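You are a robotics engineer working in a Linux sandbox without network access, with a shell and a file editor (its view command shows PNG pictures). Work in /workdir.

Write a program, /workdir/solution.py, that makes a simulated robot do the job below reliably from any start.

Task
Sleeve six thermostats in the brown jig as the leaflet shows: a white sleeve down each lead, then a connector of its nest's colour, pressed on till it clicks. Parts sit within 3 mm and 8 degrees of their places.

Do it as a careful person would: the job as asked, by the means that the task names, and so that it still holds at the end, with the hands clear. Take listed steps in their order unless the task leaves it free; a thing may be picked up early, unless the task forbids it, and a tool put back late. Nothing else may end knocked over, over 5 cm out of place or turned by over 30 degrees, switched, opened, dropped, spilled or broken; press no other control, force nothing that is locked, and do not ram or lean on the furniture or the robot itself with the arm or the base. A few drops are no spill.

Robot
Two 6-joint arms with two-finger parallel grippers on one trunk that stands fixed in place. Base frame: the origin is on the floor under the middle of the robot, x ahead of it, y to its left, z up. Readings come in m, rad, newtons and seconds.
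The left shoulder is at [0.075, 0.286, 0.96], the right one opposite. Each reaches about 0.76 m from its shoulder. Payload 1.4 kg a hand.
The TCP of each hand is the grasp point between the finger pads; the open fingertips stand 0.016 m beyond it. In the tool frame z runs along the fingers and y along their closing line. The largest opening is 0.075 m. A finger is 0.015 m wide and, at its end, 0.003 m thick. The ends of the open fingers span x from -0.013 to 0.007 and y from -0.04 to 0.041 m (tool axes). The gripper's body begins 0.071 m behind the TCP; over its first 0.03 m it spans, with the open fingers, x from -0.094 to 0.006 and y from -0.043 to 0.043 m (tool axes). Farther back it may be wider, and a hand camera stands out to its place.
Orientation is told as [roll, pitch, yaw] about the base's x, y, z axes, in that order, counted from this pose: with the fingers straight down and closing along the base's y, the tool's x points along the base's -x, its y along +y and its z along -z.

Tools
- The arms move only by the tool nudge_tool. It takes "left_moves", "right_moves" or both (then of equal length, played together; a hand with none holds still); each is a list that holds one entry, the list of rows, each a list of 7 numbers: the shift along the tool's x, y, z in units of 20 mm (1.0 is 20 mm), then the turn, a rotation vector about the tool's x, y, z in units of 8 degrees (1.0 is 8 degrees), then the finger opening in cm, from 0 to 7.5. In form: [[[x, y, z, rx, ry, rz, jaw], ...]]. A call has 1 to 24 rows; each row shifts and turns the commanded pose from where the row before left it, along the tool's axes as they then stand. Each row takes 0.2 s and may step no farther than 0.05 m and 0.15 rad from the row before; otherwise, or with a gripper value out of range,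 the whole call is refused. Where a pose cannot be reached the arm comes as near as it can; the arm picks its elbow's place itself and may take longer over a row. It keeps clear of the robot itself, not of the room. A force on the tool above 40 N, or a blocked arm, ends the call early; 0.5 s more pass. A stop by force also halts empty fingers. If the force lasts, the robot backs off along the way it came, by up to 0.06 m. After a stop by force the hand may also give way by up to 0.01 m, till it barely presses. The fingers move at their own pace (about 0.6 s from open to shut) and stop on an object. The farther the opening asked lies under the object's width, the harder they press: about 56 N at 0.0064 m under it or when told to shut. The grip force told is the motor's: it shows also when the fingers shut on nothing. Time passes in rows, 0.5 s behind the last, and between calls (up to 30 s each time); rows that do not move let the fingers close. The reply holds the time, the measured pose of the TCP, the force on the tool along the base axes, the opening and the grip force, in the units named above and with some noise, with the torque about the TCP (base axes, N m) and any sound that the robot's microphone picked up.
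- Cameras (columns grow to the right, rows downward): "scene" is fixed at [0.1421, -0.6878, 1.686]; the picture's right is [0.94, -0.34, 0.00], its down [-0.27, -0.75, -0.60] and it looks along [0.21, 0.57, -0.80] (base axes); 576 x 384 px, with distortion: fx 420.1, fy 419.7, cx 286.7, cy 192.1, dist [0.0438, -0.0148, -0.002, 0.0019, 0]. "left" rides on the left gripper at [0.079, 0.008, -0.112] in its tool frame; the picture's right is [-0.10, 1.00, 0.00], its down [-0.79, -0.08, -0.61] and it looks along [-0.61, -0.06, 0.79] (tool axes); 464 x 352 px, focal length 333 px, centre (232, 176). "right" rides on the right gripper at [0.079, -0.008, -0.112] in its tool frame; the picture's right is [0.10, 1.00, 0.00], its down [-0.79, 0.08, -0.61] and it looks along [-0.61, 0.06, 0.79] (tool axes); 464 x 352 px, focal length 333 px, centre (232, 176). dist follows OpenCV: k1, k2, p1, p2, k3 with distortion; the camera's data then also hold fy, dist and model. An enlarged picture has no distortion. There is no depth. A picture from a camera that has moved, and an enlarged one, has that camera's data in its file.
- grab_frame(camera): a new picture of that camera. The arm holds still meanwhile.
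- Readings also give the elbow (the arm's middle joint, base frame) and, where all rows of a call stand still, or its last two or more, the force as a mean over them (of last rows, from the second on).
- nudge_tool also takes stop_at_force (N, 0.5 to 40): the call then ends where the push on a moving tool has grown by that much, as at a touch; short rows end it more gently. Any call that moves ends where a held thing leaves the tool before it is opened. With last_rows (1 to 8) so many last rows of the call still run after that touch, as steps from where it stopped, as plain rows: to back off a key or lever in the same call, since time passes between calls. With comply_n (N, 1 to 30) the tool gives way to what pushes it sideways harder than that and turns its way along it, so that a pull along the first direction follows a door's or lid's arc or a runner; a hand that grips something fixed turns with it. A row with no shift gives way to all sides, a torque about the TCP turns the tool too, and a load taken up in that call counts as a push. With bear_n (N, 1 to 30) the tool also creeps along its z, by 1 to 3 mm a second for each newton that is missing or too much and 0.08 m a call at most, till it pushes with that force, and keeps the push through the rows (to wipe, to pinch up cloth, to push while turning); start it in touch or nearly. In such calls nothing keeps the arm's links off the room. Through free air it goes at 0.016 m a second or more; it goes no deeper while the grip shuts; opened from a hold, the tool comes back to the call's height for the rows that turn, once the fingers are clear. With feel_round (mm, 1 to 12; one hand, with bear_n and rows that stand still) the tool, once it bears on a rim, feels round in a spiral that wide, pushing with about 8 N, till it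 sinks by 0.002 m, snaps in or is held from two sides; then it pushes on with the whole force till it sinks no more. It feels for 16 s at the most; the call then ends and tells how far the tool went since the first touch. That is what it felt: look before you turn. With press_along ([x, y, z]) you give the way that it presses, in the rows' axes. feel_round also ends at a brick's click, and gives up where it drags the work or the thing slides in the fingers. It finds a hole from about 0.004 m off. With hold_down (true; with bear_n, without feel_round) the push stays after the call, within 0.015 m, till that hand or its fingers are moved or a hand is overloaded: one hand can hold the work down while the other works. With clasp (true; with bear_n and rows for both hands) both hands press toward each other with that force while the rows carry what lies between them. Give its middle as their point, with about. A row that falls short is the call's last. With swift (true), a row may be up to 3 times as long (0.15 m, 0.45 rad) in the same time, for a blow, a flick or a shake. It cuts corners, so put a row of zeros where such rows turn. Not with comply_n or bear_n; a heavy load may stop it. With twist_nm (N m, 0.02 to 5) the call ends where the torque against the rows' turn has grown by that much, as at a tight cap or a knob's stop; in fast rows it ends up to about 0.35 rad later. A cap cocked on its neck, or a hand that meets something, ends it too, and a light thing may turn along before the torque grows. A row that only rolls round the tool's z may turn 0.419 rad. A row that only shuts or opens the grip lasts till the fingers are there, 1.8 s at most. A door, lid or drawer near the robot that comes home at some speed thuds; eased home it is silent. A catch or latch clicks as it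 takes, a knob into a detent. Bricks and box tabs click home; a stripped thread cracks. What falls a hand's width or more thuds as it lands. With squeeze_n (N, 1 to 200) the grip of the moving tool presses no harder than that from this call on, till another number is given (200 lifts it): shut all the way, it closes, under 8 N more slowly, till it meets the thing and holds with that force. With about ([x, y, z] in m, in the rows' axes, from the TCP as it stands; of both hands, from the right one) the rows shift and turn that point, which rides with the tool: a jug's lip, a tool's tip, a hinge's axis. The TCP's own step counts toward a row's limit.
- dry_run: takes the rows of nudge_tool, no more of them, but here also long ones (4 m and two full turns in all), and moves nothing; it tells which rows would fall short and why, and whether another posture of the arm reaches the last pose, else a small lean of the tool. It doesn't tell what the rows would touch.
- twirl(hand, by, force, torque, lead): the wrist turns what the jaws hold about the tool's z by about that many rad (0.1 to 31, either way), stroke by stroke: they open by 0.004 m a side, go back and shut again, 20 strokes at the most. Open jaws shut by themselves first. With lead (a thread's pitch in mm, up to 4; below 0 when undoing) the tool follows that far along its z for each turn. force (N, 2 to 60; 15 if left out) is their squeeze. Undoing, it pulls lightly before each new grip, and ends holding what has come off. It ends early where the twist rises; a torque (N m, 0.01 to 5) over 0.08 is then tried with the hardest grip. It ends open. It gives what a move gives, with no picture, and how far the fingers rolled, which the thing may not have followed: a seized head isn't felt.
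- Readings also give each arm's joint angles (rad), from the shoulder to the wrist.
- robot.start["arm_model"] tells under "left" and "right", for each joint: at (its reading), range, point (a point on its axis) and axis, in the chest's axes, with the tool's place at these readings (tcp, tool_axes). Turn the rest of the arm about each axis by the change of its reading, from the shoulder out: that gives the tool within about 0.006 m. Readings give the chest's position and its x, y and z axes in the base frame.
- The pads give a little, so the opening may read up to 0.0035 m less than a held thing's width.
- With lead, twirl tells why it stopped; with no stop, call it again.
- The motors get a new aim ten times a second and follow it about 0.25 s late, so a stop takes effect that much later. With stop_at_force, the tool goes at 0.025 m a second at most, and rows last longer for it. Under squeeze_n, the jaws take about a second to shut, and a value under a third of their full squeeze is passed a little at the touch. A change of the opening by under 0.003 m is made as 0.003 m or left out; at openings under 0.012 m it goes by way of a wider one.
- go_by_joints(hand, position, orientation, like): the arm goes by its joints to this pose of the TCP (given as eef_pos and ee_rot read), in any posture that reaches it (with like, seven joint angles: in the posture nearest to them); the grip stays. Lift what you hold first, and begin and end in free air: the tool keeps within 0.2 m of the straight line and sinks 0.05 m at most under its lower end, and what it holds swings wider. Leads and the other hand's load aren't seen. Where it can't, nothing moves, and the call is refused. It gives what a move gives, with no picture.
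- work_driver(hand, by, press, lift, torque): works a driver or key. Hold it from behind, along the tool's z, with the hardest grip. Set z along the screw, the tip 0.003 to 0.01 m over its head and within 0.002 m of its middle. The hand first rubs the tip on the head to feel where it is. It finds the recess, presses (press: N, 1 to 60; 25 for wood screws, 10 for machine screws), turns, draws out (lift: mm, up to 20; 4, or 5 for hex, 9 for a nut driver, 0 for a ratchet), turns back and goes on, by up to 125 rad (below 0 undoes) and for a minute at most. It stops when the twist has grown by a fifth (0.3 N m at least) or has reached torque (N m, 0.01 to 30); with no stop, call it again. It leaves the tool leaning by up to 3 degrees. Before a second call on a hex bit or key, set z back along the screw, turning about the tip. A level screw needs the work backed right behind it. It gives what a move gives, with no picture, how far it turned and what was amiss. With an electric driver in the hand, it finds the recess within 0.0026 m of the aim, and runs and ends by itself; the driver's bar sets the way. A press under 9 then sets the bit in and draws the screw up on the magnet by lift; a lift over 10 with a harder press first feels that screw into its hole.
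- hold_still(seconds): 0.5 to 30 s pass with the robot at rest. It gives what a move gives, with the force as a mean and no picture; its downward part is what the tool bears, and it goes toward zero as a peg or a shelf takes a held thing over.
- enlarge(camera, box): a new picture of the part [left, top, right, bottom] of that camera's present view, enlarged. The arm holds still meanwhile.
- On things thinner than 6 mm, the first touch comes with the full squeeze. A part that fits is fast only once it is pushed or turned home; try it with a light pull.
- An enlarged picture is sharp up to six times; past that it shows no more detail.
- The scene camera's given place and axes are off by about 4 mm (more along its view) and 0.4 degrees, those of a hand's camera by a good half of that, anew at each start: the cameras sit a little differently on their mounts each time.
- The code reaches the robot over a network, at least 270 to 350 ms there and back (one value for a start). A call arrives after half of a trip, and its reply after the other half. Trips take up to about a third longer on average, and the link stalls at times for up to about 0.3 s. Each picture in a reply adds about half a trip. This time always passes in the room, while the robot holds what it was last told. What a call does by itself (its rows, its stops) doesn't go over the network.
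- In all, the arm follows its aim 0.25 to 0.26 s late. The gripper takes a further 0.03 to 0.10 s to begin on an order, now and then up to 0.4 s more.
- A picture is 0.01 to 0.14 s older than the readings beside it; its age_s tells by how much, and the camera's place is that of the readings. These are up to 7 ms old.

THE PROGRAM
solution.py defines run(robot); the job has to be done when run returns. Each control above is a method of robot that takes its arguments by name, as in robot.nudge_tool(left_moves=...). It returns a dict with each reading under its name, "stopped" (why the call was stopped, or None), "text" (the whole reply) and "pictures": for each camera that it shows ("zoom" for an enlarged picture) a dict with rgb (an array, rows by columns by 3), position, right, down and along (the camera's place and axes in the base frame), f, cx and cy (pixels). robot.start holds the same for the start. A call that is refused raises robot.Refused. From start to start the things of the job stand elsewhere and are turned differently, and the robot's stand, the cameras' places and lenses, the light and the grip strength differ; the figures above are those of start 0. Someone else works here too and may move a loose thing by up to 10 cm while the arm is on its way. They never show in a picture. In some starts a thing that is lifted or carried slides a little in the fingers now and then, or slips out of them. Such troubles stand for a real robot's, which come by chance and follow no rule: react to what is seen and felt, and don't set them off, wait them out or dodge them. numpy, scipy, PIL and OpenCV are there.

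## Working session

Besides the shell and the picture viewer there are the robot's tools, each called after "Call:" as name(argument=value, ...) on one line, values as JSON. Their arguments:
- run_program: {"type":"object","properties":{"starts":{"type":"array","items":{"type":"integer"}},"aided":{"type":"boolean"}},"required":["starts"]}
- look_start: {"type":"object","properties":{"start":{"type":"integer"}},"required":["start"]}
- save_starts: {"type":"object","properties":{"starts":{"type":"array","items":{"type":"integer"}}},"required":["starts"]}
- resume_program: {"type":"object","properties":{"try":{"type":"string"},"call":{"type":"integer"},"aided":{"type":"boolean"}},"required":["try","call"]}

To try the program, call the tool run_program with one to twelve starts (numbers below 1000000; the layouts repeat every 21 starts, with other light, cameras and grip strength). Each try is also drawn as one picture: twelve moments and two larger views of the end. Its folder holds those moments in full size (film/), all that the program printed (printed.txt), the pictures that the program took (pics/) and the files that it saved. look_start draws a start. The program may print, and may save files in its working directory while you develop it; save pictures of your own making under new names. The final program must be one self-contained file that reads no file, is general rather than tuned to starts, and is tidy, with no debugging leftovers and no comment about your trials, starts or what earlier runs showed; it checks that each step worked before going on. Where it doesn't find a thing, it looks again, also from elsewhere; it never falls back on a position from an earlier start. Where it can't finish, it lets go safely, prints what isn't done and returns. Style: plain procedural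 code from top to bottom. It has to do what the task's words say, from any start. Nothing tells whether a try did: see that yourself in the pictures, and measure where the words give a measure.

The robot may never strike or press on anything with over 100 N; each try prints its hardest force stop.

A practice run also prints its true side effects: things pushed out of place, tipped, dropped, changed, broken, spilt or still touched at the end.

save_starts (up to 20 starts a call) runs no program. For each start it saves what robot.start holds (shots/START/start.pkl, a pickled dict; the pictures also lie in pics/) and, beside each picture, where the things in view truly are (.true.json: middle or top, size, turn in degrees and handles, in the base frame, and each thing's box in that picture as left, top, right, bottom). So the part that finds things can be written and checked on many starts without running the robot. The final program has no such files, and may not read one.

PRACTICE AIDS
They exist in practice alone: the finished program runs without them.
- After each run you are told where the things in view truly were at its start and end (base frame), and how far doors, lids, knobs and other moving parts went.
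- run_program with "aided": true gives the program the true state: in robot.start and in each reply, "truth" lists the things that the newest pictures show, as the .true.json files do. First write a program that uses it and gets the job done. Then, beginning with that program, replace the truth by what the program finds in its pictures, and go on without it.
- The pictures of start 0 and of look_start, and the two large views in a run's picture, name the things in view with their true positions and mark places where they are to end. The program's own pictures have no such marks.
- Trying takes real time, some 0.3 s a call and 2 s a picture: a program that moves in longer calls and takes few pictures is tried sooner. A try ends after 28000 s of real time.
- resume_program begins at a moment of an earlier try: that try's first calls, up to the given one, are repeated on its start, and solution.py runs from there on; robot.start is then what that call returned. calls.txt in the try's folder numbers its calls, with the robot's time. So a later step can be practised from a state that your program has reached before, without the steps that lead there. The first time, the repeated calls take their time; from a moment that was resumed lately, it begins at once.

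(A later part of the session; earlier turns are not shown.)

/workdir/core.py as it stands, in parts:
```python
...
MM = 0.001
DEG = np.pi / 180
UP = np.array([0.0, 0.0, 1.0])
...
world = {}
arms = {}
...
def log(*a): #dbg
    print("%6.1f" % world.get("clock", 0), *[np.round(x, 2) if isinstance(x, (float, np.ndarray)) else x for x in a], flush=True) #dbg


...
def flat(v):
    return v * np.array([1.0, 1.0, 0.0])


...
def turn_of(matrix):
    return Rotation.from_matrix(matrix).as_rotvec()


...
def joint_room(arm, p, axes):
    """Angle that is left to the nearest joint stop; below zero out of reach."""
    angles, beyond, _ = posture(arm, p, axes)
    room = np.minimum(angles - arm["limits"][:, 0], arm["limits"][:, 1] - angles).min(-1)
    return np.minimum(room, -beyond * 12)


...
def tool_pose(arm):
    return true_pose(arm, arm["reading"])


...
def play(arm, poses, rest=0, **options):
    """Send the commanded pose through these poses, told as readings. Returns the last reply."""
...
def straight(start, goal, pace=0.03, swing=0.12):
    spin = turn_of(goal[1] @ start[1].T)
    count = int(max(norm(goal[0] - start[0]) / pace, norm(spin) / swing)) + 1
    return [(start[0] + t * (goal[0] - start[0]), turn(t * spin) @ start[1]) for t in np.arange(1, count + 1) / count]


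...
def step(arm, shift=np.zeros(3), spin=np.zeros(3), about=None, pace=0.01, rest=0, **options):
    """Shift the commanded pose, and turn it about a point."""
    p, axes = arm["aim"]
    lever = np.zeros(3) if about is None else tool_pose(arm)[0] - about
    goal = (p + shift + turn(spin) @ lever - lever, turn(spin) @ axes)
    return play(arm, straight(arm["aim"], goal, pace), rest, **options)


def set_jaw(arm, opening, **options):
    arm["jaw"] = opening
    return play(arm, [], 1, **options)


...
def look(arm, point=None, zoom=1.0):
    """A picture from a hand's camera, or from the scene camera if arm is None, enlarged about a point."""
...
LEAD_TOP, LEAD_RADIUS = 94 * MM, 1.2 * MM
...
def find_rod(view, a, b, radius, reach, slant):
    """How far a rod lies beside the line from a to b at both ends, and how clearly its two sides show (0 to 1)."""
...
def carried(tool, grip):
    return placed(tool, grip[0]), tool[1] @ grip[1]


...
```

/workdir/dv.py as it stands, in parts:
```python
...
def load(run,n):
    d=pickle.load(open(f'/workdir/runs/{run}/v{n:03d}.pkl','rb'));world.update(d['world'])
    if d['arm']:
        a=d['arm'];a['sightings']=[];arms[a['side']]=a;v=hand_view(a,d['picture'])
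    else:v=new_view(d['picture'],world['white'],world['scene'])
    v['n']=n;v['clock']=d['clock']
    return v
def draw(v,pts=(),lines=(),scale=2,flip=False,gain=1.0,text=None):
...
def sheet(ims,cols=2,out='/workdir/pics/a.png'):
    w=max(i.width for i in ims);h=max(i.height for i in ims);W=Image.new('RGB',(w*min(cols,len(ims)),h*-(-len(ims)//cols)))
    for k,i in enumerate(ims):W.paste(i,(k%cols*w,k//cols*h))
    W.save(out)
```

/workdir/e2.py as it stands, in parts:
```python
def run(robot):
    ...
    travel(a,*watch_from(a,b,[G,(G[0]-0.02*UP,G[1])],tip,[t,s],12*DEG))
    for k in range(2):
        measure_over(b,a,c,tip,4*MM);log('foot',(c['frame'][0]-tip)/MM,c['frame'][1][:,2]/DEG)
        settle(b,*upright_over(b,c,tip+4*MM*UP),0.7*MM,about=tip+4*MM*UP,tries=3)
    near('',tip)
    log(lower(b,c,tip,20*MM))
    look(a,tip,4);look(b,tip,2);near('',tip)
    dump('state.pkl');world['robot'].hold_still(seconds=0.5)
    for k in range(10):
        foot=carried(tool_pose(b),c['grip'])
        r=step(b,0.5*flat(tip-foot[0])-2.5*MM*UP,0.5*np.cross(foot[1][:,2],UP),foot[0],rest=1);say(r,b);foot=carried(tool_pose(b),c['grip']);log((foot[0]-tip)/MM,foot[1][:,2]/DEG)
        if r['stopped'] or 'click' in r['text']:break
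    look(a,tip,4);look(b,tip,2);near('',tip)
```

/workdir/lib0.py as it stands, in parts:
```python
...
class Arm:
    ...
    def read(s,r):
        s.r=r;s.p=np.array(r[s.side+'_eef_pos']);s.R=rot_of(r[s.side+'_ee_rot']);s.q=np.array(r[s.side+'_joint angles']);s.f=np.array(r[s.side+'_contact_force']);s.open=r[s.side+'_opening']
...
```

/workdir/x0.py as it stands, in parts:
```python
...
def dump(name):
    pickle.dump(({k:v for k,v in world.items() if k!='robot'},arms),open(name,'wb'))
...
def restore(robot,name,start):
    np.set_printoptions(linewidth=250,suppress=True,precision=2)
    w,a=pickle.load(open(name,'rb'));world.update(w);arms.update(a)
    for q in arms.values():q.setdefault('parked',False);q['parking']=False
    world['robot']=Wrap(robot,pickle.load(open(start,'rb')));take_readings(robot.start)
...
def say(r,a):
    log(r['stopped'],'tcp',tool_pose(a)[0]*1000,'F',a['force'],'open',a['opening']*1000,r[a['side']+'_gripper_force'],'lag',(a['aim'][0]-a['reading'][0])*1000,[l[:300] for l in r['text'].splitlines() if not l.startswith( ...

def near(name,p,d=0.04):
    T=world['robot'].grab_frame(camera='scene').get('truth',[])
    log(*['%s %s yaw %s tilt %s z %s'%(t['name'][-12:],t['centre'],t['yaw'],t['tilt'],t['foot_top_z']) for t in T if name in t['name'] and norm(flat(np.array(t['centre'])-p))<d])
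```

```bash
cd /workdir && cat src/65_plan.py src/70_handle.py x0.py sh.py dv.py build.py
```

```text
# ---------------------------------------------------------------- choosing poses

def combinations(*choices):
    return [values.ravel() for values in np.meshgrid(*choices, indexing="ij")]


def pitch_of(axes):
    return np.arctan2(-axes[..., 2, 0], -axes[..., 2, 2])


def strain(arm, p, axes):
    """What it costs to work near the joints' stops; infinite out of reach."""
    room = joint_room(arm, p, axes)
    return np.where(room > 0.06, 3 * np.maximum(0.35 - room, 0), np.inf)


def hidden(eye, points, spare, blockers):
    """Whether parts, boxes or the balls of an arm come between a camera and any of these points."""
    for point in points:
        line = point + np.linspace(0, 1, 50)[4:, None] ** 2 * (eye - point)
        if room_gap(line, spare).min() < 1.5 * MM:
            return True
        if len(blockers) and (rod_gap(blockers[:, :3], eye, point, 0) - blockers[:, 3]).min() < 0.5 * MM:
            return True
    return False


def balls_of(arm, pose):
    middles, radii = arm_balls(arm, pose[0][None], pose[1][None], arm["opening"])
    fingers = finger_balls(arm["opening"])
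    return np.vstack([np.c_[middles[0], radii], np.c_[placed(pose, fingers[:, :3]), fingers[:, 3]]])


def viewpoints(arm, target, elevations, distances):
    """Tool poses that have the target in the free half of the camera's picture, with the ways they look."""
    yaw, elevation, distance = combinations(np.arange(0, 360, 15) * DEG, np.array(elevations) * DEG, distances)
    axes = tool_axes(yaw, 66 * DEG - elevation)
    sight = axes @ arm["mount"][1] @ unit(np.array([0, -0.25, 1]))
    p = target - distance[:, None] * sight - axes @ arm["mount"][0]
    first = posture(arm, *tool_pose(arm))[0]
    cost = strain(arm, p, axes) + 0.25 * norm(posture(arm, p, axes)[0] - first)
    return p, axes, sight, distance, cost


def view_for(arm, target, spare=(), unlike=None):
    """A pose above all things from which the camera sees a place well, with its cost; None if there is none."""
    p, axes, sight, distance, cost = viewpoints(arm, target, (30, 40, 50, 60, 70), (0.24, 0.28, 0.33, 0.39, 0.46))
    cost = cost + 6 * distance + 3 * (1 + sight[:, 2]) + np.where(lowest_point(arm, p, axes) > CRUISE - 0.01, 0, np.inf)
    if unlike is not None:
        cost += 20 * np.maximum(sight @ unlike - np.cos(35 * DEG), 0)
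    spots = target + np.array([(0, 0, 0), (9, 9, 0), (9, -9, 0), (-9, 9, 0), (-9, -9, 0)]) * MM
    for i in np.argsort(cost)[:min(80, np.isfinite(cost).sum())]:
        eye = camera_pose(arm, (p[i], axes[i]))[0]
        if min(clearance(arm, p[i], axes[i], 0.075, alone=True))[0] > 0.015 and not hidden(eye, spots, spare, []):
            return cost[i], (p[i], axes[i])
    return None


def watch_from(watcher, arm, poses, tip, spare, elevation):
    """A pose from which the other hand sees a lead's tip from the side while this hand goes through poses."""
    p, axes, sight, distance, cost = viewpoints(watcher, tip, (5, 12, 20, 30, 40), (0.2, 0.25, 0.3, 0.36, 0.43, 0.5))
    apart = abs(unit(flat(sight)) @ across_view(dict(pose=camera_pose(arm, poses[0])), tip))
    cost = cost + 3 * distance + 4 * (1 - apart) + 4 * abs(sight[:, 2] + np.sin(elevation)) + np.where(apart > 0.6, 0, np.inf)
    blockers = balls_of(arm, poses[0])
    for i in np.argsort(cost)[:min(150, np.isfinite(cost).sum())]:
        eye = camera_pose(watcher, (p[i], axes[i]))[0]
        if (min(clearance(watcher, p[i], axes[i], watcher["jaw"], alone=True))[0] > 0.015
                and min(arms_gap(watcher, p[i], axes[i], watcher["jaw"], arm, pose)[0] for pose in poses) > 0.025
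                and not hidden(eye, tip + np.array([8, -5, -25])[:, None] * MM * UP, spare, blockers)
                and not in_line(eye, tip, spare)):
            return p[i], axes[i]
    return None


def in_line(eye, tip, spare):
    """Whether another upright part stands so nearly in line with a lead that it could be taken for it."""
    side = unit(np.cross(UP, tip - eye))
    return any(abs((part["frame"][0] - tip) @ side) < 10 * MM and norm(flat(part["frame"][0] - tip)) < 0.12
               for part in world["parts"] if stands(part) and not part.get("held") and not any(part is s for s in spare))


def stands(part):
    return part["frame"][1][2, 2] > 0.7


def support_under(point):
    """Height of what a thing at this place lies on."""
    for frame, low, high in world["supports"]:
        if np.all(local(frame, point)[:2] > low[:2]) and np.all(local(frame, point)[:2] < high[:2]):
            return frame[0][2]
    return TABLE


def tip_depth(axes):
    """How far the lowest corner of the fingertips is under the TCP."""
    return -(axes[..., 2, :] @ (np.array([(-6, 0, 16), (7, 0, 16)]) * MM).T).min(-1)


def grasps(part):
    """Tool poses in which the fingers lie round a part, and what speaks against each."""
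    foot, axis, kind = part["frame"][0], part["frame"][1][:, 2], part["kind"]
    if stands(part):
        heights = dict(thermostat=(32, 45, 60, 75, 86), sleeve=(38, 46, 54), connector=(22,))[kind]
        height, yaw, pitch = combinations(np.array(heights) * MM, np.arange(0, 360, 10) * DEG, np.arange(-20, 86, 7.5) * DEG)
        axes = turn(np.cross(UP, axis)) @ tool_axes(yaw, pitch)
        return foot + height[:, None] * axis, axes, 25 * (height - height.min()) + 1.5 * abs(pitch - 22 * DEG)
    places = dict(thermostat=(35, 70, 80), sleeve=(33, 45), connector=(15.5, 12))[kind]
    place, way, pitch = combinations(np.array(places) * MM, (0, np.pi), np.arange(-35, 61, 2.5) * DEG)
    axes = tool_axes(heading(axis) + way, pitch)
    spot = foot + place[:, None] * axis
    p = spot - 13 * MM * axes[..., 2]
    floor = support_under(middle_of(part))
    p[:, 2] = np.maximum(floor + 0.5 * MM, spot[:, 2] - 4 * MM) + tip_depth(axes)
    return p, axes, 100 * abs(place - place[0]) * (kind == "connector") + abs(pitch + 15 * DEG)


def crowding(arm, p, axes, opening, spare, lifts):
    """What it costs to have the hand near things in this pose and above it; infinite if it is too near."""
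    lifts = np.array(lifts) * MM
    near, far = clearance(arm, p + lifts[:, None] * UP, np.array([axes] * len(lifts)), opening, spare, alone=True)
    if near.min() < 1.2 * MM or far.min() < 4 * MM:
        return np.inf
    return 0.25 * max(5 - near[1:].min() / MM, 0) + 0.12 * max(15 - far.min() / MM, 0)


def choose_move(part, goals, rise, sides=SIDES, spare=(), worth=None):
    """The best way to bring a part to one of the goals (origins, axes, costs), coming down to it by rise.

    Returns the arm, how it has the part, how wide it opens for it, and the goal's number; or None.
    """
    p, axes, cost = grasps(part)
    grips = (dot((part["frame"][0] - p)[:, None], axes.transpose(0, 2, 1)), axes.transpose(0, 2, 1) @ part["frame"][1])
    spare, options = [part, *spare], []
    for side in sides:
        arm = arms[side]
        start = cost + strain(arm, p, axes) + strain(arm, p + 0.025 * UP, axes)
        some = np.flatnonzero(np.isfinite(start))
        there = tool_for((goals[0], goals[1]), (grips[0][some, None], grips[1][some, None]))
        total = start[some, None] + goals[2] + strain(arm, *there) + strain(arm, there[0] + rise * UP, there[1])
        if worth is not None:
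            total = total + worth(*there)
        options += [(total[i, j], side, some[i], j) for i, j in np.argwhere(np.isfinite(total))]
    options.sort()
    best, takes, checks = (np.inf, None), {}, 0
    for total, side, i, j in options:
        if total >= best[0] or checks > 500:
            break
        arm, grip = arms[side], (grips[0][i], grips[1][i])
        if (side, i) not in takes:
            checks += 0.5
            takes[side, i] = min((crowding(arm, p[i], axes[i], opening, spare, (2, 6, 25, 55, 90)) + extra, opening)
                                 for opening, extra in (((0.022, 0),) if stands(part) else ((0.02, 0), (0.014, 0.7))))
        if total + takes[side, i][0] < best[0]:
            checks += 1
            there = tool_for((goals[0][j], goals[1][j]), grip)
            total += takes[side, i][0] + crowding(arm, *there, 0.018, spare, (2, 6, 30, 60, 90))
            if total < best[0]:
                best = (total, dict(arm=arm, grip=grip, opening=takes[side, i][1], goal=j, cost=total))
    return best[1]


def nest_frame(nest):
    """Where a thermostat is to sit: its screw toward the end of the jig that the leaflet shows it facing."""
    return placed(world["jig"], (0, NEST_Y[nest], NEST_FLOOR - JIG_TOP)), world["jig"][1] @ yawed(-90 * DEG)


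def upright_goals(foot):
    axes = yawed(np.arange(0, 360, 7.5) * DEG)
    return np.tile(foot, (len(axes), 1)), axes, np.zeros(len(axes))


# ---------------------------------------------------------------- handling

RODS = dict(thermostat=[((0, 0, 9), (0, 0, 93), 1.3), ((-11, 4.5, 4.5), (11, 4.5, 4.5), 4.5), ((-11, -4.5, 4.5), (11, -4.5, 4.5), 4.5)],
            sleeve=[((0, 0, 2), (0, 0, 64), 2.5)],
            connector=[((0, 0, 3.5), (0, 0, 16), 4.5), ((0, 0, 16), (0, 0, 24), 2.2)])


def rods_of(part):
    return [(*placed(part["frame"], np.array([a, b]) * MM), radius * MM) for a, b, radius in RODS[part["kind"]]]


def grip_of(tool, frame):
    """A part's frame as the tool has it."""
    return local(tool, frame[0]), tool[1].T @ frame[1]


def tool_for(frame, grip):
    axes = frame[1] @ np.swapaxes(grip[1], -1, -2)
    return frame[0] - dot(axes, grip[0][..., None, :]), axes


def carried(tool, grip):
    return placed(tool, grip[0]), tool[1] @ grip[1]


def note_grip(arm, part, tool):
    part["held"], part["grip"] = True, grip_of(tool, part["frame"])
    arm["load"] = np.array([(*point, radius) for a, b, radius in rods_of(dict(part, frame=part["grip"]))
                            for point in np.linspace(a, b, int(norm(b - a) / (4 * MM)) + 2)])


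def settle(arm, p, axes, within=0.5 * MM, about=None, tries=6):
    """Bring the hand exactly to a nearby pose, against the friction of the joints."""
    about = p if about is None else about
    for _ in range(tries):
        here = tool_pose(arm)
        spin = turn_of(axes @ here[1].T)
        point = placed(here, local((p, axes), about))
        if norm(about - point) < within and norm(spin) < 0.7 * DEG:
            return True
        gain = 0.9 if norm(about - point) > 3 * MM else 0.6
        if step(arm, gain * (about - point), gain * spin * (norm(spin) > 0.5 * DEG), point, rest=1)["stopped"]:
            raise Trouble("the %s hand met something" % arm["side"])
    return False


def lower(arm, part, goal, drop, pace=1.5 * MM, press=3 * MM):
    """Lower a held part by drop, keeping its foot over the goal. Tells whether it came to bear on something."""
    first, lag = carried(tool_pose(arm), part["grip"])[0][2], None
    for _ in range(int(drop / pace) + 8):
        foot = carried(tool_pose(arm), part["grip"])[0]
        if first - foot[2] > drop - 0.4 * MM:
            return False
        down = min(pace, max(drop - first + foot[2], 1 * MM))
        if step(arm, 0.5 * flat(goal - foot) - down * UP, rest=1)["stopped"]:
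            return True
        behind = arm["reading"][0][2] - arm["aim"][0][2]
        log("   lower", (carried(tool_pose(arm), part["grip"])[0] - goal) / MM, behind / MM, arm["force"]) #dbg
        lag = behind if lag is None else min(lag, behind)
        if behind > max(lag, 0.5 * MM) + press:
            return True
    return True


def wiggle(arm, about, radius, twist):
    """Stir the commanded pose round in a spiral that opens and closes again."""
    p, axes = arm["aim"]
    lever = tool_pose(arm)[0] - about
    poses = []
    for i in range(1, 23):
        size = min(i / 8, 1, (22 - i) / 6)
        spin = yawed(size * twist * np.sin(i * 0.6))
        poses.append((p + size * radius * yawed(i * 0.95)[:, 0] + spin @ lever - lever, spin @ axes))
    return play(arm, poses, 1)


def measure_over(arm, watcher, part, tip, reach):
    """Find anew how the part sits in the hand, as measured from the lead whose tip is given, by two cameras."""
    frame = carried(tool_pose(arm), part["grip"])
    axis, length = frame[1][:, 2], 22 * MM
    sleeve = part["kind"] == "sleeve"
    ways, misses, leans = [], [], []
    for who in (arm, watcher):
        distance = norm(camera_pose(who, tool_pose(who))[0] - tip)
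        view = look(who, (tip + frame[0]) / 2 - 2 * MM * UP, min(6.0, distance / (75 * MM)))
        lead, _, clear = find_rod(view, tip - 2 * MM * UP, tip - (32 if sleeve else 17) * MM * UP, LEAD_RADIUS, 4 * MM, 0.3 * MM)
        side = across_view(view, tip)
        view["pose"] = (view["pose"][0] - lead * side, view["pose"][1])
        beside, above, quality = find_end(view, frame, SLEEVE_RADIUS if sleeve else CONNECTOR_RADIUS, (10 if sleeve else 5) * MM,
                                          (reach, 2 * reach))
        lean = 0
        if sleeve:
            foot = frame[0] + beside * side + above * axis
            low, high, _ = find_rod(view, foot, foot + length * axis, SLEEVE_RADIUS, 1.5 * MM, 3 * MM)
            beside, lean = beside + low, (high - low) / length
        log("  over", view["n"], who["side"], "lead", lead / MM, clear, "part", beside / MM, above / MM, lean / DEG, quality) #dbg
        upward = np.cross(unit(tip - view["pose"][0]), side)
        ways += [side, 0.1 * upward]
        misses += [beside, 0.1 * above * (upward @ axis)]
        leans += [lean, 0]
    shift = np.linalg.lstsq(ways, misses, rcond=None)[0]
    spin = np.cross(axis, np.linalg.lstsq(ways, leans, rcond=None)[0])
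    part["frame"] = (frame[0] + shift, turn(spin) @ frame[1])
    note_grip(arm, part, tool_pose(arm))


def upright_over(arm, part, foot):
    """The tool pose near the present one in which the held part stands upright at foot."""
    frame = carried(tool_pose(arm), part["grip"])
    return tool_for((foot, turn(np.cross(frame[1][:, 2], UP)) @ frame[1]), part["grip"])
def setup(robot):
    np.set_printoptions(linewidth=250,suppress=True,precision=2)
    world.update(robot=robot,boxes=[((np.zeros(3),np.eye(3)),(-0.15,-0.43,0.78),(0.165,0.43,0.895))],parts=[])
    for side in SIDES: arms[side]=new_arm(side,robot.start)
    take_readings(robot.start)
    for a in arms.values():a['aim']=a['reading']
    v=new_view(robot.start['pictures']['scene'],np.ones(3));world['scene']=v['pose'];world['white']=white_balance(v['rgb'])
    for a in arms.values():
        a['white']=white_balance(robot.start['pictures'][a['side']]['rgb'])
        travel(a,*pose_at(a,[0,-0.1,1.3,0.7,0,0]));calibrate_camera(a)
        park(a)
    v=look(None);x=find_jig(v)
    world['jig']=level_frame(x,JIG_TOP)
    v=look(None,world['jig'][0],2.5);x,q=fit_level(v,JIG_EDGES,x,JIG_TOP,(8,4,2,2));log('jig',x*1000,q)
    world['jig']=level_frame(x,JIG_TOP);world['colours']=[COLOURS[i] for i in dot_colours(v).argmax(1)]
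    v=look(None,placed(world['jig'],(0,-0.2,0)),2);h=find_holder(v)
    world['holder']=level_frame(h,HOLDER_TOP)
    v=look(None,world['holder'][0],4);h,q=fit_level(v,HOLDER_EDGES,h,HOLDER_TOP,(8,4,2,2));world['holder']=level_frame(h,HOLDER_TOP)
    world['boxes']+=[(world['jig'],(-0.032,-0.156,-0.02),(0.024,0.156,0)),(world['holder'],(-0.084,-0.062,-0.02),(0.084,0.062,0.0)),((placed(world['jig'],(0.17,0,-0.014)),world['jig'][1]@turn(np.array([0,0.52,0]))),(0,-0.25,0),(0.3,0.9,0.31))]
    rng=np.random.default_rng(1)
    for a in arms.values():
        n=0
        for k in range(3000):
            R=tool_axes(rng.uniform(-2.5,2.5),rng.uniform(-0.2,0.9));T=placed(world['jig'],(0,rng.uniform(-0.1,0.1),0))
            d=R@a['mount'][1]@unit(np.array([rng.uniform(-0.2,0.2),-0.27,1]));p=T-d*rng.uniform(0.2,0.32)-R@a['mount'][0]
            if joint_room(a,p,R)<0.1 or lowest_point(a,p,R)[0]<0.865 or min(clearance(a,p,R,0.075))[0]<0.02:continue
            try:travel(a,p,R)
            except Trouble as e:log(e);continue
            v=look(a);ok=locate_camera(v,7*DEG if n==0 else 3*DEG)
            n+=1
            if n==3:break
        park(a)
def dump(name):
    pickle.dump(({k:v for k,v in world.items() if k!='robot'},arms),open(name,'wb'))
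class Wrap:
    def __init__(s,robot,start): s.r=robot;s.start=start;s.n=0
    def __getattr__(s,k):
        f=getattr(s.r,k)
        if k=='Refused':return f
        def g(**kw):
            r=f(**kw);s.last=r;return r
        return g
def restore(robot,name,start):
    np.set_printoptions(linewidth=250,suppress=True,precision=2)
    w,a=pickle.load(open(name,'rb'));world.update(w);arms.update(a)
    for q in arms.values():q.setdefault('parked',False);q['parking']=False
    world['robot']=Wrap(robot,pickle.load(open(start,'rb')));take_readings(robot.start)
def seen(name=''):
    return [t for t in world['robot'].last.get('truth',[]) if name in t['name']]
def view_pose(a,T,dist,yaw,pitch,up=0.0):
    R=tool_axes(yaw,pitch);d=R@a['mount'][1]@unit(np.array([0,-up,1]));return T-d*dist-R@a['mount'][0],R
def show(name=''):
    log(*['\n   %s %s yaw %s tilt %s z %s'%(t['name'][-12:],t['centre'],t['yaw'],t['tilt'],t['foot_top_z']) for t in seen(name)])

def parts5():
    o=np.array([-0.0045,-0.001,0]);P=[]
    for x,y,yaw in ((0.478,0.196,160),(0.632,0.037,178),(0.585,0.182,124),(0.432,-0.044,-168),(0.692,0.234,-1),(0.402,0.019,-120)):
        P.append(dict(kind='thermostat',colour='yellow',frame=(np.array([x,y,0.74])+o,yawed(yaw*DEG))))
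    for h in HOLDER_SLEEVES:P.append(dict(kind='sleeve',frame=(placed(world['holder'],h-16*MM*UP),np.eye(3))))
    for c,p,yaw in (('red',(0.486,-0.074,0.753),-153),('blue',(0.369,-0.328,0.745),162),('yellow',(0.508,-0.117,0.759),48),('blue',(0.503,-0.274,0.745),178),('red',(0.373,-0.223,0.745),-81),('yellow',(0.423,-0.244,0.745),-45)):
        R=yawed(yaw*DEG)@turn(np.array([0,np.pi/2,0]));P.append(dict(kind='connector',colour=c,frame=(np.array(p)+o-0.013*R[:,2],R)))
    world['parts']=P;return P
def say(r,a):
    log(r['stopped'],'tcp',tool_pose(a)[0]*1000,'F',a['force'],'open',a['opening']*1000,r[a['side']+'_gripper_force'],'lag',(a['aim'][0]-a['reading'][0])*1000,[l[:300] for l in r['text'].splitlines() if not l.startswith(('left_','right_','chest','clock','truth','left j','right j'))])

def near(name,p,d=0.04):
    T=world['robot'].grab_frame(camera='scene').get('truth',[])
    log(*['%s %s yaw %s tilt %s z %s'%(t['name'][-12:],t['centre'],t['yaw'],t['tilt'],t['foot_top_z']) for t in T if name in t['name'] and norm(flat(np.array(t['centre'])-p))<d])
import sys
exec(open('/workdir/dv.py').read())
run=sys.argv[1];cols=int(sys.argv[2]);sc=float(sys.argv[3])
import glob
if '_' not in run: run=glob.glob(f'/workdir/runs/{run}_*')[0].split('/')[-1]
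ims=[]
for n in sys.argv[4:]:
    a,b=(n.split('-')+[n])[:2]
    for k in range(int(a),int(b)+1):
        try:v=load(run,k)
        except FileNotFoundError:continue
        ims.append(draw(v,scale=sc*464/v['rgb'].shape[1],flip=bool(v['arm']),text='%d %s t=%.0f'%(k,v['arm']['side'] if v['arm'] else 'scene',v['clock'])))
sheet(ims,cols)
exec(open('/workdir/core.py').read())
from PIL import Image,ImageDraw
np.set_printoptions(linewidth=250,suppress=True,precision=2)
def load(run,n):
    d=pickle.load(open(f'/workdir/runs/{run}/v{n:03d}.pkl','rb'));world.update(d['world'])
    if d['arm']:
        a=d['arm'];a['sightings']=[];arms[a['side']]=a;v=hand_view(a,d['picture'])
    else:v=new_view(d['picture'],world['white'],world['scene'])
    v['n']=n;v['clock']=d['clock']
    return v
def draw(v,pts=(),lines=(),scale=2,flip=False,gain=1.0,text=None):
    im=Image.fromarray(np.clip(v['rgb']*gain,0,255).astype(np.uint8));im=im.resize((int(im.width*scale),int(im.height*scale)),Image.BICUBIC);d=ImageDraw.Draw(im)
    for P,c in pts:
        P=np.asarray(P);px=project(v,P) if P.shape[-1]==3 else P
        for u,w in (px.reshape(-1,2)+0.5)*scale-0.5:d.ellipse([u-1.2,w-1.2,u+1.2,w+1.2],fill=c)
    for P,c in lines:
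        P=np.asarray(P);px=project(v,P) if P.shape[-1]==3 else P
        d.line([tuple(q) for q in (px+0.5)*scale-0.5],fill=c)
    if flip:im=im.rotate(180)
    ImageDraw.Draw(im).text((3,3),str(text if text is not None else v.get('n','')),fill=(255,255,0))
    return im
def sheet(ims,cols=2,out='/workdir/pics/a.png'):
    w=max(i.width for i in ims);h=max(i.height for i in ims);W=Image.new('RGB',(w*min(cols,len(ims)),h*-(-len(ims)//cols)))
    for k,i in enumerate(ims):W.paste(i,(k%cols*w,k//cols*h))
    W.save(out)
import sys,glob,re
final='final' in sys.argv
extra=[a for a in sys.argv[1:] if a.endswith('.py')]
files=sorted(glob.glob('/workdir/src/*.py'))
txt=''.join(open(f).read() for f in files)
if final: txt=''.join(l for l in txt.splitlines(True) if not l.rstrip().endswith('#dbg'))
open('/workdir/core.py','w').write(txt)
for e in extra: txt+='\n\n'+open(e).read()
if 'core' not in sys.argv: open('/workdir/solution.py','w').write(txt)
compile(txt,'solution.py','exec')
```

```bash
cd /workdir && python3 sh.py 018 4 0.8 36-43; sed -n 30,60p runs/018_start5/printed.txt | cut -c1-220
```

```text
 245.0    lower [  0.3    0.31 -14.79] 0.7 [ 0.6 -0.1  2. ]
 246.3    lower [ -0.04   0.2  -16.61] 0.4 [-1.4 -2.9  1.5]
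 246.3 False
 246.3 short sleeve [0.485, 0.02, 0.791] yaw -82.0 tilt 0 z [0.758, 0.824] d thermostat [0.485, 0.02, 0.796] yaw -90.0 tilt 0 z [0.749, 0.843] ed connector [0.491, 0.019, 0.841] yaw -179.0 tilt 1 z [0.827, 0.854]
 250.3 None tcp [471.08  20.09 845.09] F [-0.8 -3.   1.5] open 7.9 57.9 lag [ 1.28  0.53 -0.12] []
 250.3 [ -0.27  -0.12 -19.4 ] [ 0.16  0.26 57.29]
 251.8 None tcp [471.93  21.01 844.69] F [-0.3  0.3  1.9] open 7.9 57.9 lag [-0.11  0.44 -2.24] []
 251.8 [  0.75   1.02 -19.72] [-0.27 -0.35 57.29]
 253.0 None tcp [472.65  21.09 844.49] F [-2.3 -3.6  3.1] open 7.9 58.2 lag [-0.54 -0.91 -4.51] []
 253.0 [  1.6    1.16 -19.85] [-0.62 -0.59 57.29]
 254.3 None tcp [473.06  21.06 844.29] F [-0.1 -0.2  3.2] open 7.9 58.3 lag [-1.52 -1.48 -6.75] []
 254.3 [  2.07   1.08 -20.02] [-0.79 -0.57 57.29]
 255.5 None tcp [472.98  21.22 843.89] F [-1.8 -2.9  4.7] open 7.9 57.6 lag [-2.61 -1.71 -8.78] []
 255.5 [  2.04   1.32 -20.4 ] [-0.91 -0.73 57.28]
 256.8 None tcp [472.76  21.25 843.78] F [ 0.6 -0.1  4.3] open 7.9 57.7 lag [ -2.96  -2.63 -11.09] []
 256.8 [  1.86   1.35 -20.48] [-1.02 -0.73 57.28]
 258.0 None tcp [473.47  21.93 843.99] F [-0.6 -1.1  2.5] open 7.9 58.0 lag [ -4.7   -3.47 -13.69] []
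 258.0 [  2.53   1.99 -20.3 ] [-0.91 -0.69 57.28]
 259.2 None tcp [473.8   21.81 843.6 ] F [-0.9 -1.6  4.1] open 7.9 57.9 lag [ -6.1   -4.24 -15.7 ] []
 259.2 [  2.82   1.83 -20.71] [-0.8  -0.73 57.29]
 260.5 None tcp [473.27  21.16 842.9 ] F [0.5 1.  7. ] open 7.9 57.5 lag [ -6.56  -4.72 -17.43] []
 260.5 [  2.38   1.29 -21.36] [-1.04 -1.03 57.28]
 261.7 None tcp [473.29  21.46 842.9 ] F [-0.7 -0.6  5.7] open 7.9 57.9 lag [ -7.65  -5.37 -19.82] []
 261.7 [  2.31   1.54 -21.41] [-0.8  -0.88 57.28]
 261.7 short sleeve [0.486, 0.021, 0.791] yaw -82.0 tilt 2 z [0.758, 0.824] d thermostat [0.486, 0.02, 0.796] yaw -91.0 tilt 1 z [0.749, 0.843] ed connector [0.493, 0.02, 0.837] yaw -180.0 tilt 2 z [0.824, 0.851]
```

View /workdir/pics/a.png

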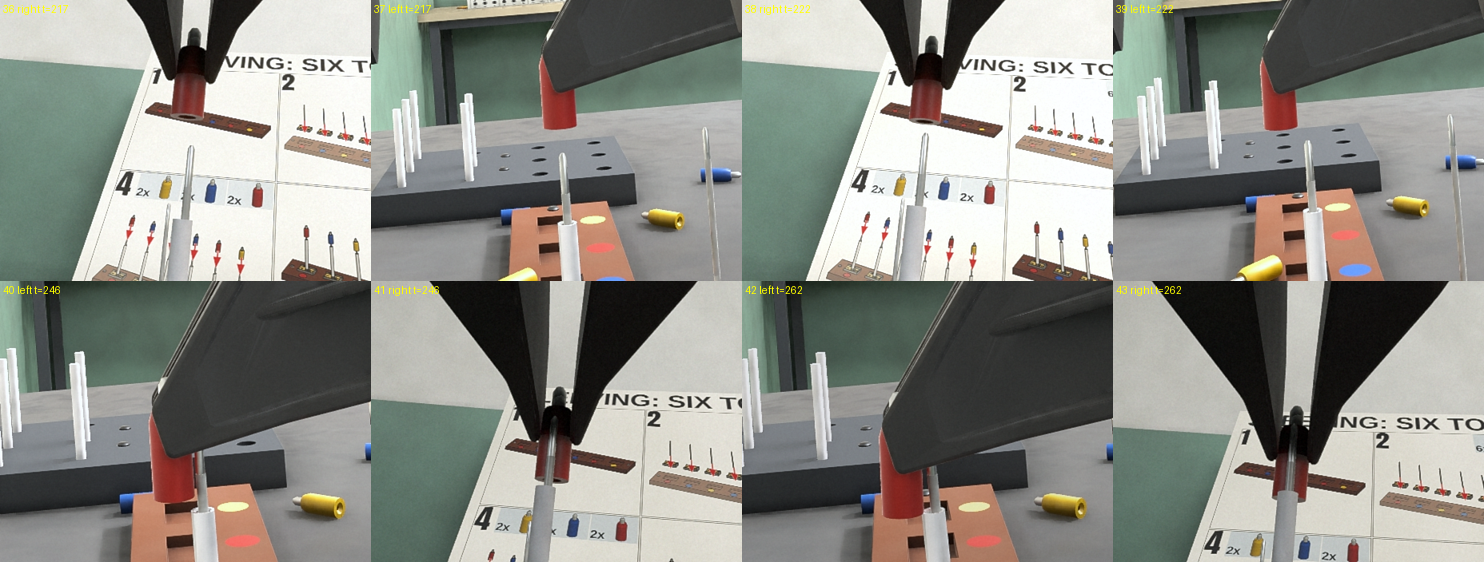

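```bash
cd /workdir && python3 build.py core && cat > a6.py <<'E'
exec(open('/workdir/dv.py').read())
ims=[]
for n in (36,37,38,39):
    v=load('018_start5',n)
    d=pickle.load(open(f'/workdir/runs/018_start5/v{n:03d}.pkl','rb'))
    t=world['parts'][5];c=world['parts'][16];tip=t['frame'][0]+LEAD_TOP*UP
    print(n,tip,c['frame'][0])
    ims.append(draw(v,lines=[(np.array([tip,tip-0.02*UP]),(0,255,0))],scale=1.6,flip=True))
sheet(ims,2)
E
python3 a6.py
```

```text
36 [0.48 0.02 0.84] [ 0.37 -0.21  0.74]
37 [0.48 0.02 0.84] [ 0.37 -0.21  0.74]
38 [0.48 0.02 0.84] [0.48 0.02 0.85]
39 [0.48 0.02 0.84] [0.48 0.02 0.85]
```

View /workdir/pics/a.png

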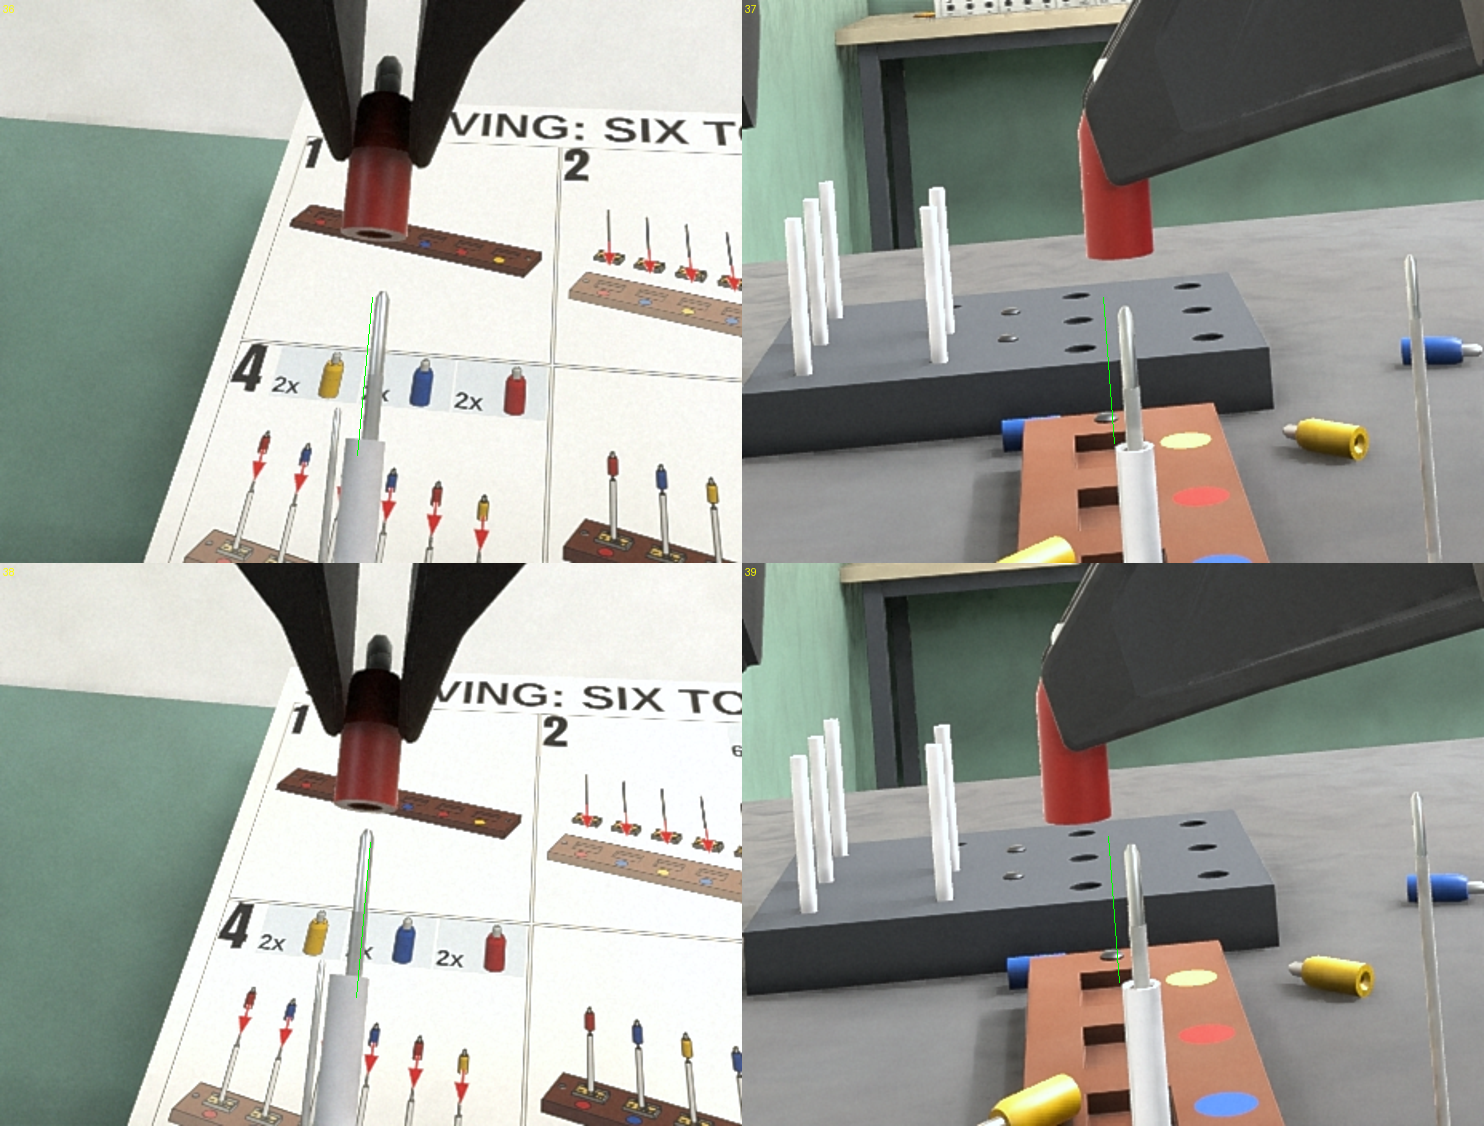

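```bash
cd /workdir && python3 - <<'E'
import re
p='src/70_handle.py';s=open(p).read()
s=s.replace("lead, _, clear = find_rod(view, tip - 2 * MM * UP, tip - (32 if sleeve else 17) * MM * UP, LEAD_RADIUS, 4 * MM, 0.3 * MM)","_, lead, clear = find_rod(view, tip - (32 if sleeve else 17) * MM * UP, tip - 2 * MM * UP, LEAD_RADIUS, 5 * MM, 0.3 * MM)")
open(p,'w').write(s)
s=open('e2.py').read()
s=s.replace("for k in range(10):","for k in range(14):")
open('e2.py','w').write(s)
E
python3 build.py x0.py e2.py
```

```text
(no output)
```

Call:
resume_program(try="runs/016_start5", call=120, aided=true)

```text
start 5: the program ran to its end; ended at 260 s after 57 calls; force stops 0; side effects: sl tip4 is still touched; picture: runs/019_start5/film.png
truly, at the start (base frame, m): stiff-lead thermostat middle [0.478, 0.196, 0.787], turned 160.0 degrees; short sleeve middle [0.537, -0.313, 0.777], turned -90.0 degrees; stiff-lead thermostat middle [0.632, 0.037, 0.787], turned 178.0 degrees; short sleeve middle [0.537, -0.355, 0.777], turned -90.0 degrees; stiff-lead thermostat middle [0.585, 0.182, 0.787], turned 124.0 degrees; short sleeve middle [0.537, -0.397, 0.777], turned -90.0 degrees; stiff-lead thermostat middle [0.432, -0.044, 0.787], turned -168.0 degrees; short sleeve middle [0.581, -0.313, 0.777], turned -90.0 degrees; stiff-lead thermostat middle [0.692, 0.234, 0.787], turned -1.0 degrees; short sleeve middle [0.581, -0.355, 0.777], turned -90.0 degrees; stiff-lead thermostat middle [0.402, 0.019, 0.787], turned -120.0 degrees; short sleeve middle [0.581, -0.397, 0.777], turned -90.0 degrees; red connector middle [0.486, -0.074, 0.753], turned -153.0 degrees; blue connector middle [0.369, -0.328, 0.745], turned 162.0 degrees; yellow connector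 middle [0.508, -0.117, 0.759], turned 48.0 degrees; blue connector middle [0.503, -0.274, 0.745], turned 178.0 degrees
truly, at the end (base frame, m): stiff-lead thermostat middle [0.478, 0.196, 0.787], turned 160.0 degrees; short sleeve middle [0.537, -0.313, 0.777], turned -90.0 degrees; stiff-lead thermostat middle [0.632, 0.037, 0.787], turned 178.0 degrees; short sleeve middle [0.537, -0.355, 0.777], turned -90.0 degrees; stiff-lead thermostat middle [0.585, 0.182, 0.787], turned 124.0 degrees; short sleeve middle [0.487, 0.02, 0.791], turned -82.0 degrees; stiff-lead thermostat middle [0.432, -0.044, 0.787], turned -168.0 degrees; short sleeve middle [0.581, -0.313, 0.777], turned -90.0 degrees; stiff-lead thermostat middle [0.692, 0.234, 0.787], turned -1.0 degrees; short sleeve middle [0.581, -0.355, 0.777], turned -90.0 degrees; stiff-lead thermostat middle [0.487, 0.02, 0.796], turned -90.0 degrees; short sleeve middle [0.581, -0.397, 0.777], turned -90.0 degrees; red connector middle [0.486, -0.074, 0.753], turned -153.0 degrees; blue connector middle [0.369, -0.328, 0.745], turned 162.0 degrees; yellow connector middle [0.508, -0.117, 0.759], turned 48.0 degrees; red connector middle [0.488, 0.02, 0.851], turned -180.0 degrees
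.4 short sleeve [0.486, 0.02, 0.791] yaw -82.0 tilt 1 z [0.758, 0.824] d thermostat [0.486, 0.02, 0.796] yaw -90.0 tilt 1 z [0.749, 0.843] ed connector [0.486, 0.02, 0.854] yaw -178.0 tilt 2 z [0.841, 0.867]
 241.5 None tcp [467.78  20.03 860.17] F [-0.7 -1.6  4.7] open 7.9 58.0 lag [-1.62 -1.79 -7.54] []
 241.5 [ 1.66  0.91 -3.21] [-0.79 -0.73 57.29]
 242.7 None tcp [467.93  19.9  859.98] F [-1.7 -2.3  3.9] open 7.9 58.2 lag [-2.51 -1.91 -9.73] []
 242.7 [ 1.82  0.74 -3.4 ] [-0.79 -0.7  57.29]
 244.0 None tcp [468.39  20.43 859.08] F [-2.6 -2.8  5.6] open 7.9 57.5 lag [ -3.68  -2.76 -11.21] []
 244.0 [ 2.32  1.25 -4.27] [-0.91 -0.78 57.28]
 245.2 None tcp [467.99  20.94 858.68] F [-1.2 -2.   4.3] open 7.9 58.7 lag [ -4.28  -3.74 -13.18] []
 245.2 [ 1.89  1.63 -4.7 ] [-0.79 -0.52 57.29]
 246.5 None tcp [468.12  21.21 858.59] F [-1.  -1.5  4.5] open 7.9 57.9 lag [ -5.88  -3.86 -15.47] []
 246.5 [ 2.02  1.93 -4.79] [-0.8  -0.62 57.29]
 247.7 None tcp [468.34  21.17 858.09] F [-0.8 -3.6  6.2] open 7.9 58.0 lag [ -6.85  -4.82 -17.35] []
 247.7 [ 2.17  1.78 -5.34] [-0.62 -0.39 57.29]
 248.9 None tcp [467.69  20.57 857.69] F [ 0.2 -0.2  7.2] open 7.9 58.3 lag [ -7.02  -5.24 -19.36] []
 248.9 [ 1.61  1.32 -5.67] [-0.86 -0.72 57.28]
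 250.2 None tcp [468.22  20.8  857.1 ] F [ 0.3 -0.6  4.7] open 7.9 58.5 lag [ -8.37  -5.77 -21.14] []
 250.2 [ 2.17  1.56 -6.24] [-0.93 -0.93 57.28]
 251.6 None tcp [468.16  20.49 856.4 ] F [-0.7 -0.2  5.3] open 7.9 58.4 lag [ -9.29  -5.99 -22.81] []
 251.6 [ 2.07  1.17 -6.97] [-0.81 -0.76 57.29]
 252.8 None tcp [467.93  20.75 855.89] F [-2.4 -1.8  8.7] open 7.9 58.0 lag [-10.08  -6.54 -24.69] []
 252.8 [ 1.84  1.49 -7.48] [-0.81 -0.79 57.28]
 254.1 None tcp [468.56  20.98 855.4 ] F [-0.7 -1.   9.3] open 7.9 58.0 lag [-10.96  -8.04 -26.57] []
 254.1 [ 2.42  1.61 -8.01] [-0.69 -0.62 57.29]
 255.4 None tcp [468.42  21.05 855.1 ] F [ 0.4 -1.1 10.6] open 7.9 57.9 lag [-11.64  -9.13 -28.67] []
 255.4 [ 2.28  1.66 -8.32] [-0.64 -0.77 57.29]
 256.6 None tcp [468.73  20.25 854.31] F [-2.  -2.  11.2] open 7.9 58.1 lag [-12.97  -9.02 -30.28] []
 256.6 [ 2.66  0.76 -9.06] [-0.82 -0.75 57.29]
 257.9 None tcp [468.33  20.66 853.81] F [-2.  -2.5 11.5] open 7.9 57.9 lag [-13.75  -9.67 -32.16] []
 257.9 [ 2.26  1.12 -9.57] [-0.82 -0.62 57.29]
 257.9 short sleeve [0.487, 0.02, 0.791] yaw -82.0 tilt 2 z [0.758, 0.824] d thermostat [0.487, 0.02, 0.796] yaw -90.0 tilt 2 z [0.749, 0.843] ed connector [0.488, 0.02, 0.851] yaw -180.0 tilt 2 z [0.837, 0.864]
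```

```bash
cd /workdir && sed -n 8,30p runs/019_start5/printed.txt | cut -c1-200; python3 sh.py 019 4 0.8 36-43; tail -5 runs/019_start5/calls.txt | cut -c1-400
```

```text
 202.9 None tcp [ 370.64 -230.42  758.3 ] F [-1.  -0.5  4.9] open 7.9 58.2 lag [ 1.62 -0.11 -2.1 ] []
 202.9 [ 367.28 -210.71  745.  ] 0.89
 217.3   over 36 right lead -2.02 0.82 part 2.49 -0.06 0.0 0.81
 217.3   over 37 left lead -3.48 0.83 part 1.34 -2.43 0.0 0.87
 217.3 foot [0.75 1.83 9.02] [ 0.03 -0.45 57.29]
 222.1   over 38 right lead -0.68 0.83 part -1.15 1.51 0.0 0.82
 222.1   over 39 left lead -3.27 0.81 part 0.48 -0.83 0.0 0.87
 222.1 foot [ 0.01 -0.95  3.06] [ 0.13 -0.35 57.29]
 226.9 short sleeve [0.485, 0.02, 0.791] yaw -82.0 tilt 0 z [0.758, 0.824] d thermostat [0.485, 0.02, 0.796] yaw -90.0 tilt 0 z [0.749, 0.843]
 228.7    lower [0.53 0.48 4.4 ] 2.43 [-0.8  0.1  1.6]
 229.9    lower [0.27 0.27 2.98] 2.53 [-0.1  0.5  0.9]
 231.2    lower [-0.52  0.13  0.94] 2.03 [ 0.2 -0.7  2.9]
 232.4    lower [-0.67 -0.59 -1.06] 1.53 [ 0.3 -0.2  2.5]
 233.7    lower [-0.09 -0.26 -1.83] 2.23 [-2.  -2.   2.8]
 234.9    lower [ 0.27  0.49 -2.17] 3.33 [-0.7 -2.4  2. ]
 236.1    lower [ 0.83  0.78 -2.61] 4.33 [-0.3  0.   3.2]
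 237.4    lower [ 1.24  0.48 -2.76] 5.63 [0.8 0.5 3.2]
 237.4 True
 237.4 short sleeve [0.486, 0.02, 0.791] yaw -82.0 tilt 1 z [0.758, 0.824] d thermostat [0.486, 0.02, 0.796] yaw -90.0 tilt 1 z [0.749, 0.843] ed connector [0.486, 0.02, 0.854] yaw -178.0 tilt 2 z [0.
 241.5 None tcp [467.78  20.03 860.17] F [-0.7 -1.6  4.7] open 7.9 58.0 lag [-1.62 -1.79 -7.54] []
 241.5 [ 1.66  0.91 -3.21] [-0.79 -0.73 57.29]
 242.7 None tcp [467.93  19.9  859.98] F [-1.7 -2.3  3.9] open 7.9 58.2 lag [-2.51 -1.91 -9.73] []
 242.7 [ 1.82  0.74 -3.4 ] [-0.79 -0.7  57.29]
173 256.6 s nudge_tool
174 257.9 s nudge_tool
175 258.2 s enlarge
176 258.7 s enlarge
177 259.2 s grab_frame
```

View /workdir/pics/a.png

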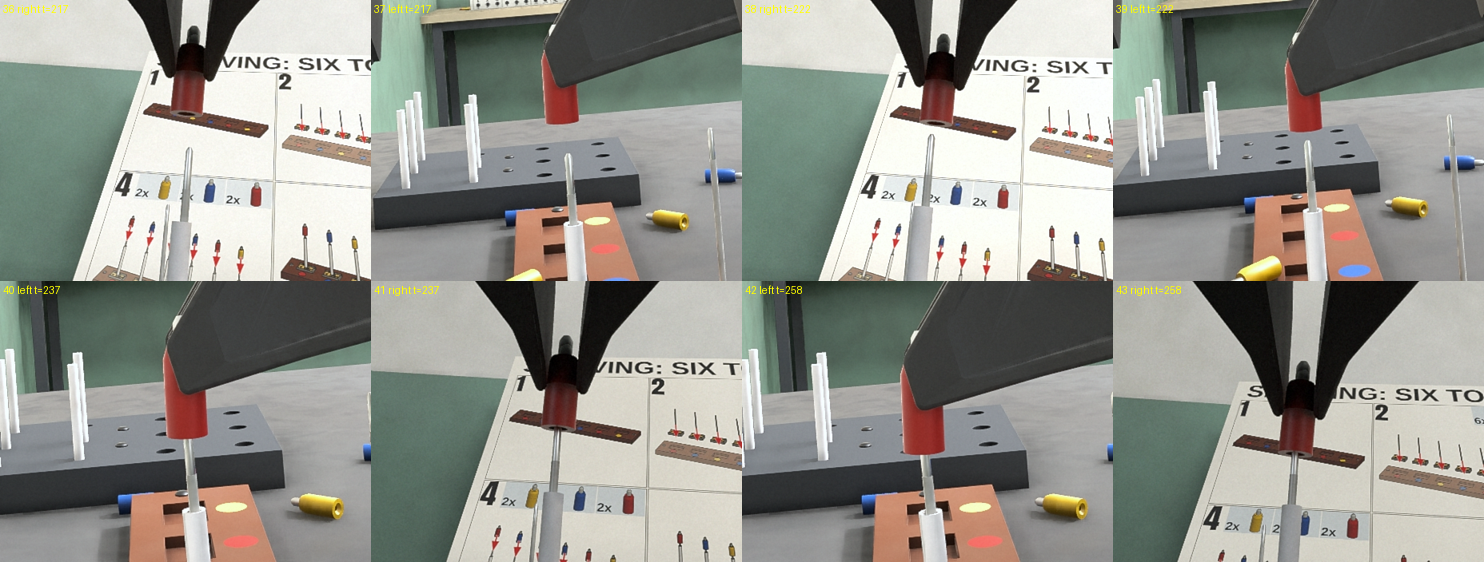

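```bash
cd /workdir && grep -n hold_still runs/019_start5/calls.txt; cat > e3.py <<'E'
def run(robot):
    restore(robot,'/workdir/runs/019_start5/state.pkl','/workdir/runs/009_start5/start.pkl')
    t=world['parts'][5];s=world['parts'][8];c=world['parts'][16]
    tip=t['frame'][0]+LEAD_TOP*UP
    b=arms['right'];a=arms['left']
    for k in range(24):
        foot=carried(tool_pose(b),c['grip'])
        r=step(b,0.9*flat(tip-foot[0])-4*MM*UP,0.8*np.cross(foot[1][:,2],UP),foot[0],rest=2);foot=carried(tool_pose(b),c['grip'])
        log((foot[0]-tip)/MM,foot[1][:2,2]/DEG,'F',b['force'],'lag',(b['aim'][0]-b['reading'][0])/MM,turn_of(b['aim'][1]@b['reading'][1].T)/DEG,joint_room(b,*b['aim']))
        if k%4==3:near('conn',tip)
        if r['stopped'] or 'click' in r['text'] or b['force'][2]>30:log([l[:200] for l in r['text'].splitlines() if not l.startswith(('left_','right_','chest','truth'))],list(r));break
    look(a,tip,4);look(b,tip,2);near('',tip)
    dump('state.pkl');world['robot'].hold_still(seconds=0.5)
    p,R=b['reading'];play(b,straight(b['aim'],(p,R),0.008),1);say(world['robot'].last,b);near('',tip)
    say(set_jaw(b,0.02),b);near('',tip)
    step(b,0.03*UP,rest=1);look(a,tip,4);look(b,tip,2);near('',tip)
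E
python3 build.py x0.py e3.py
```

```text
29:29 55.5 s hold_still
57:57 92.0 s hold_still
120:120 183.2 s hold_still
160:160 240.2 s hold_still
```

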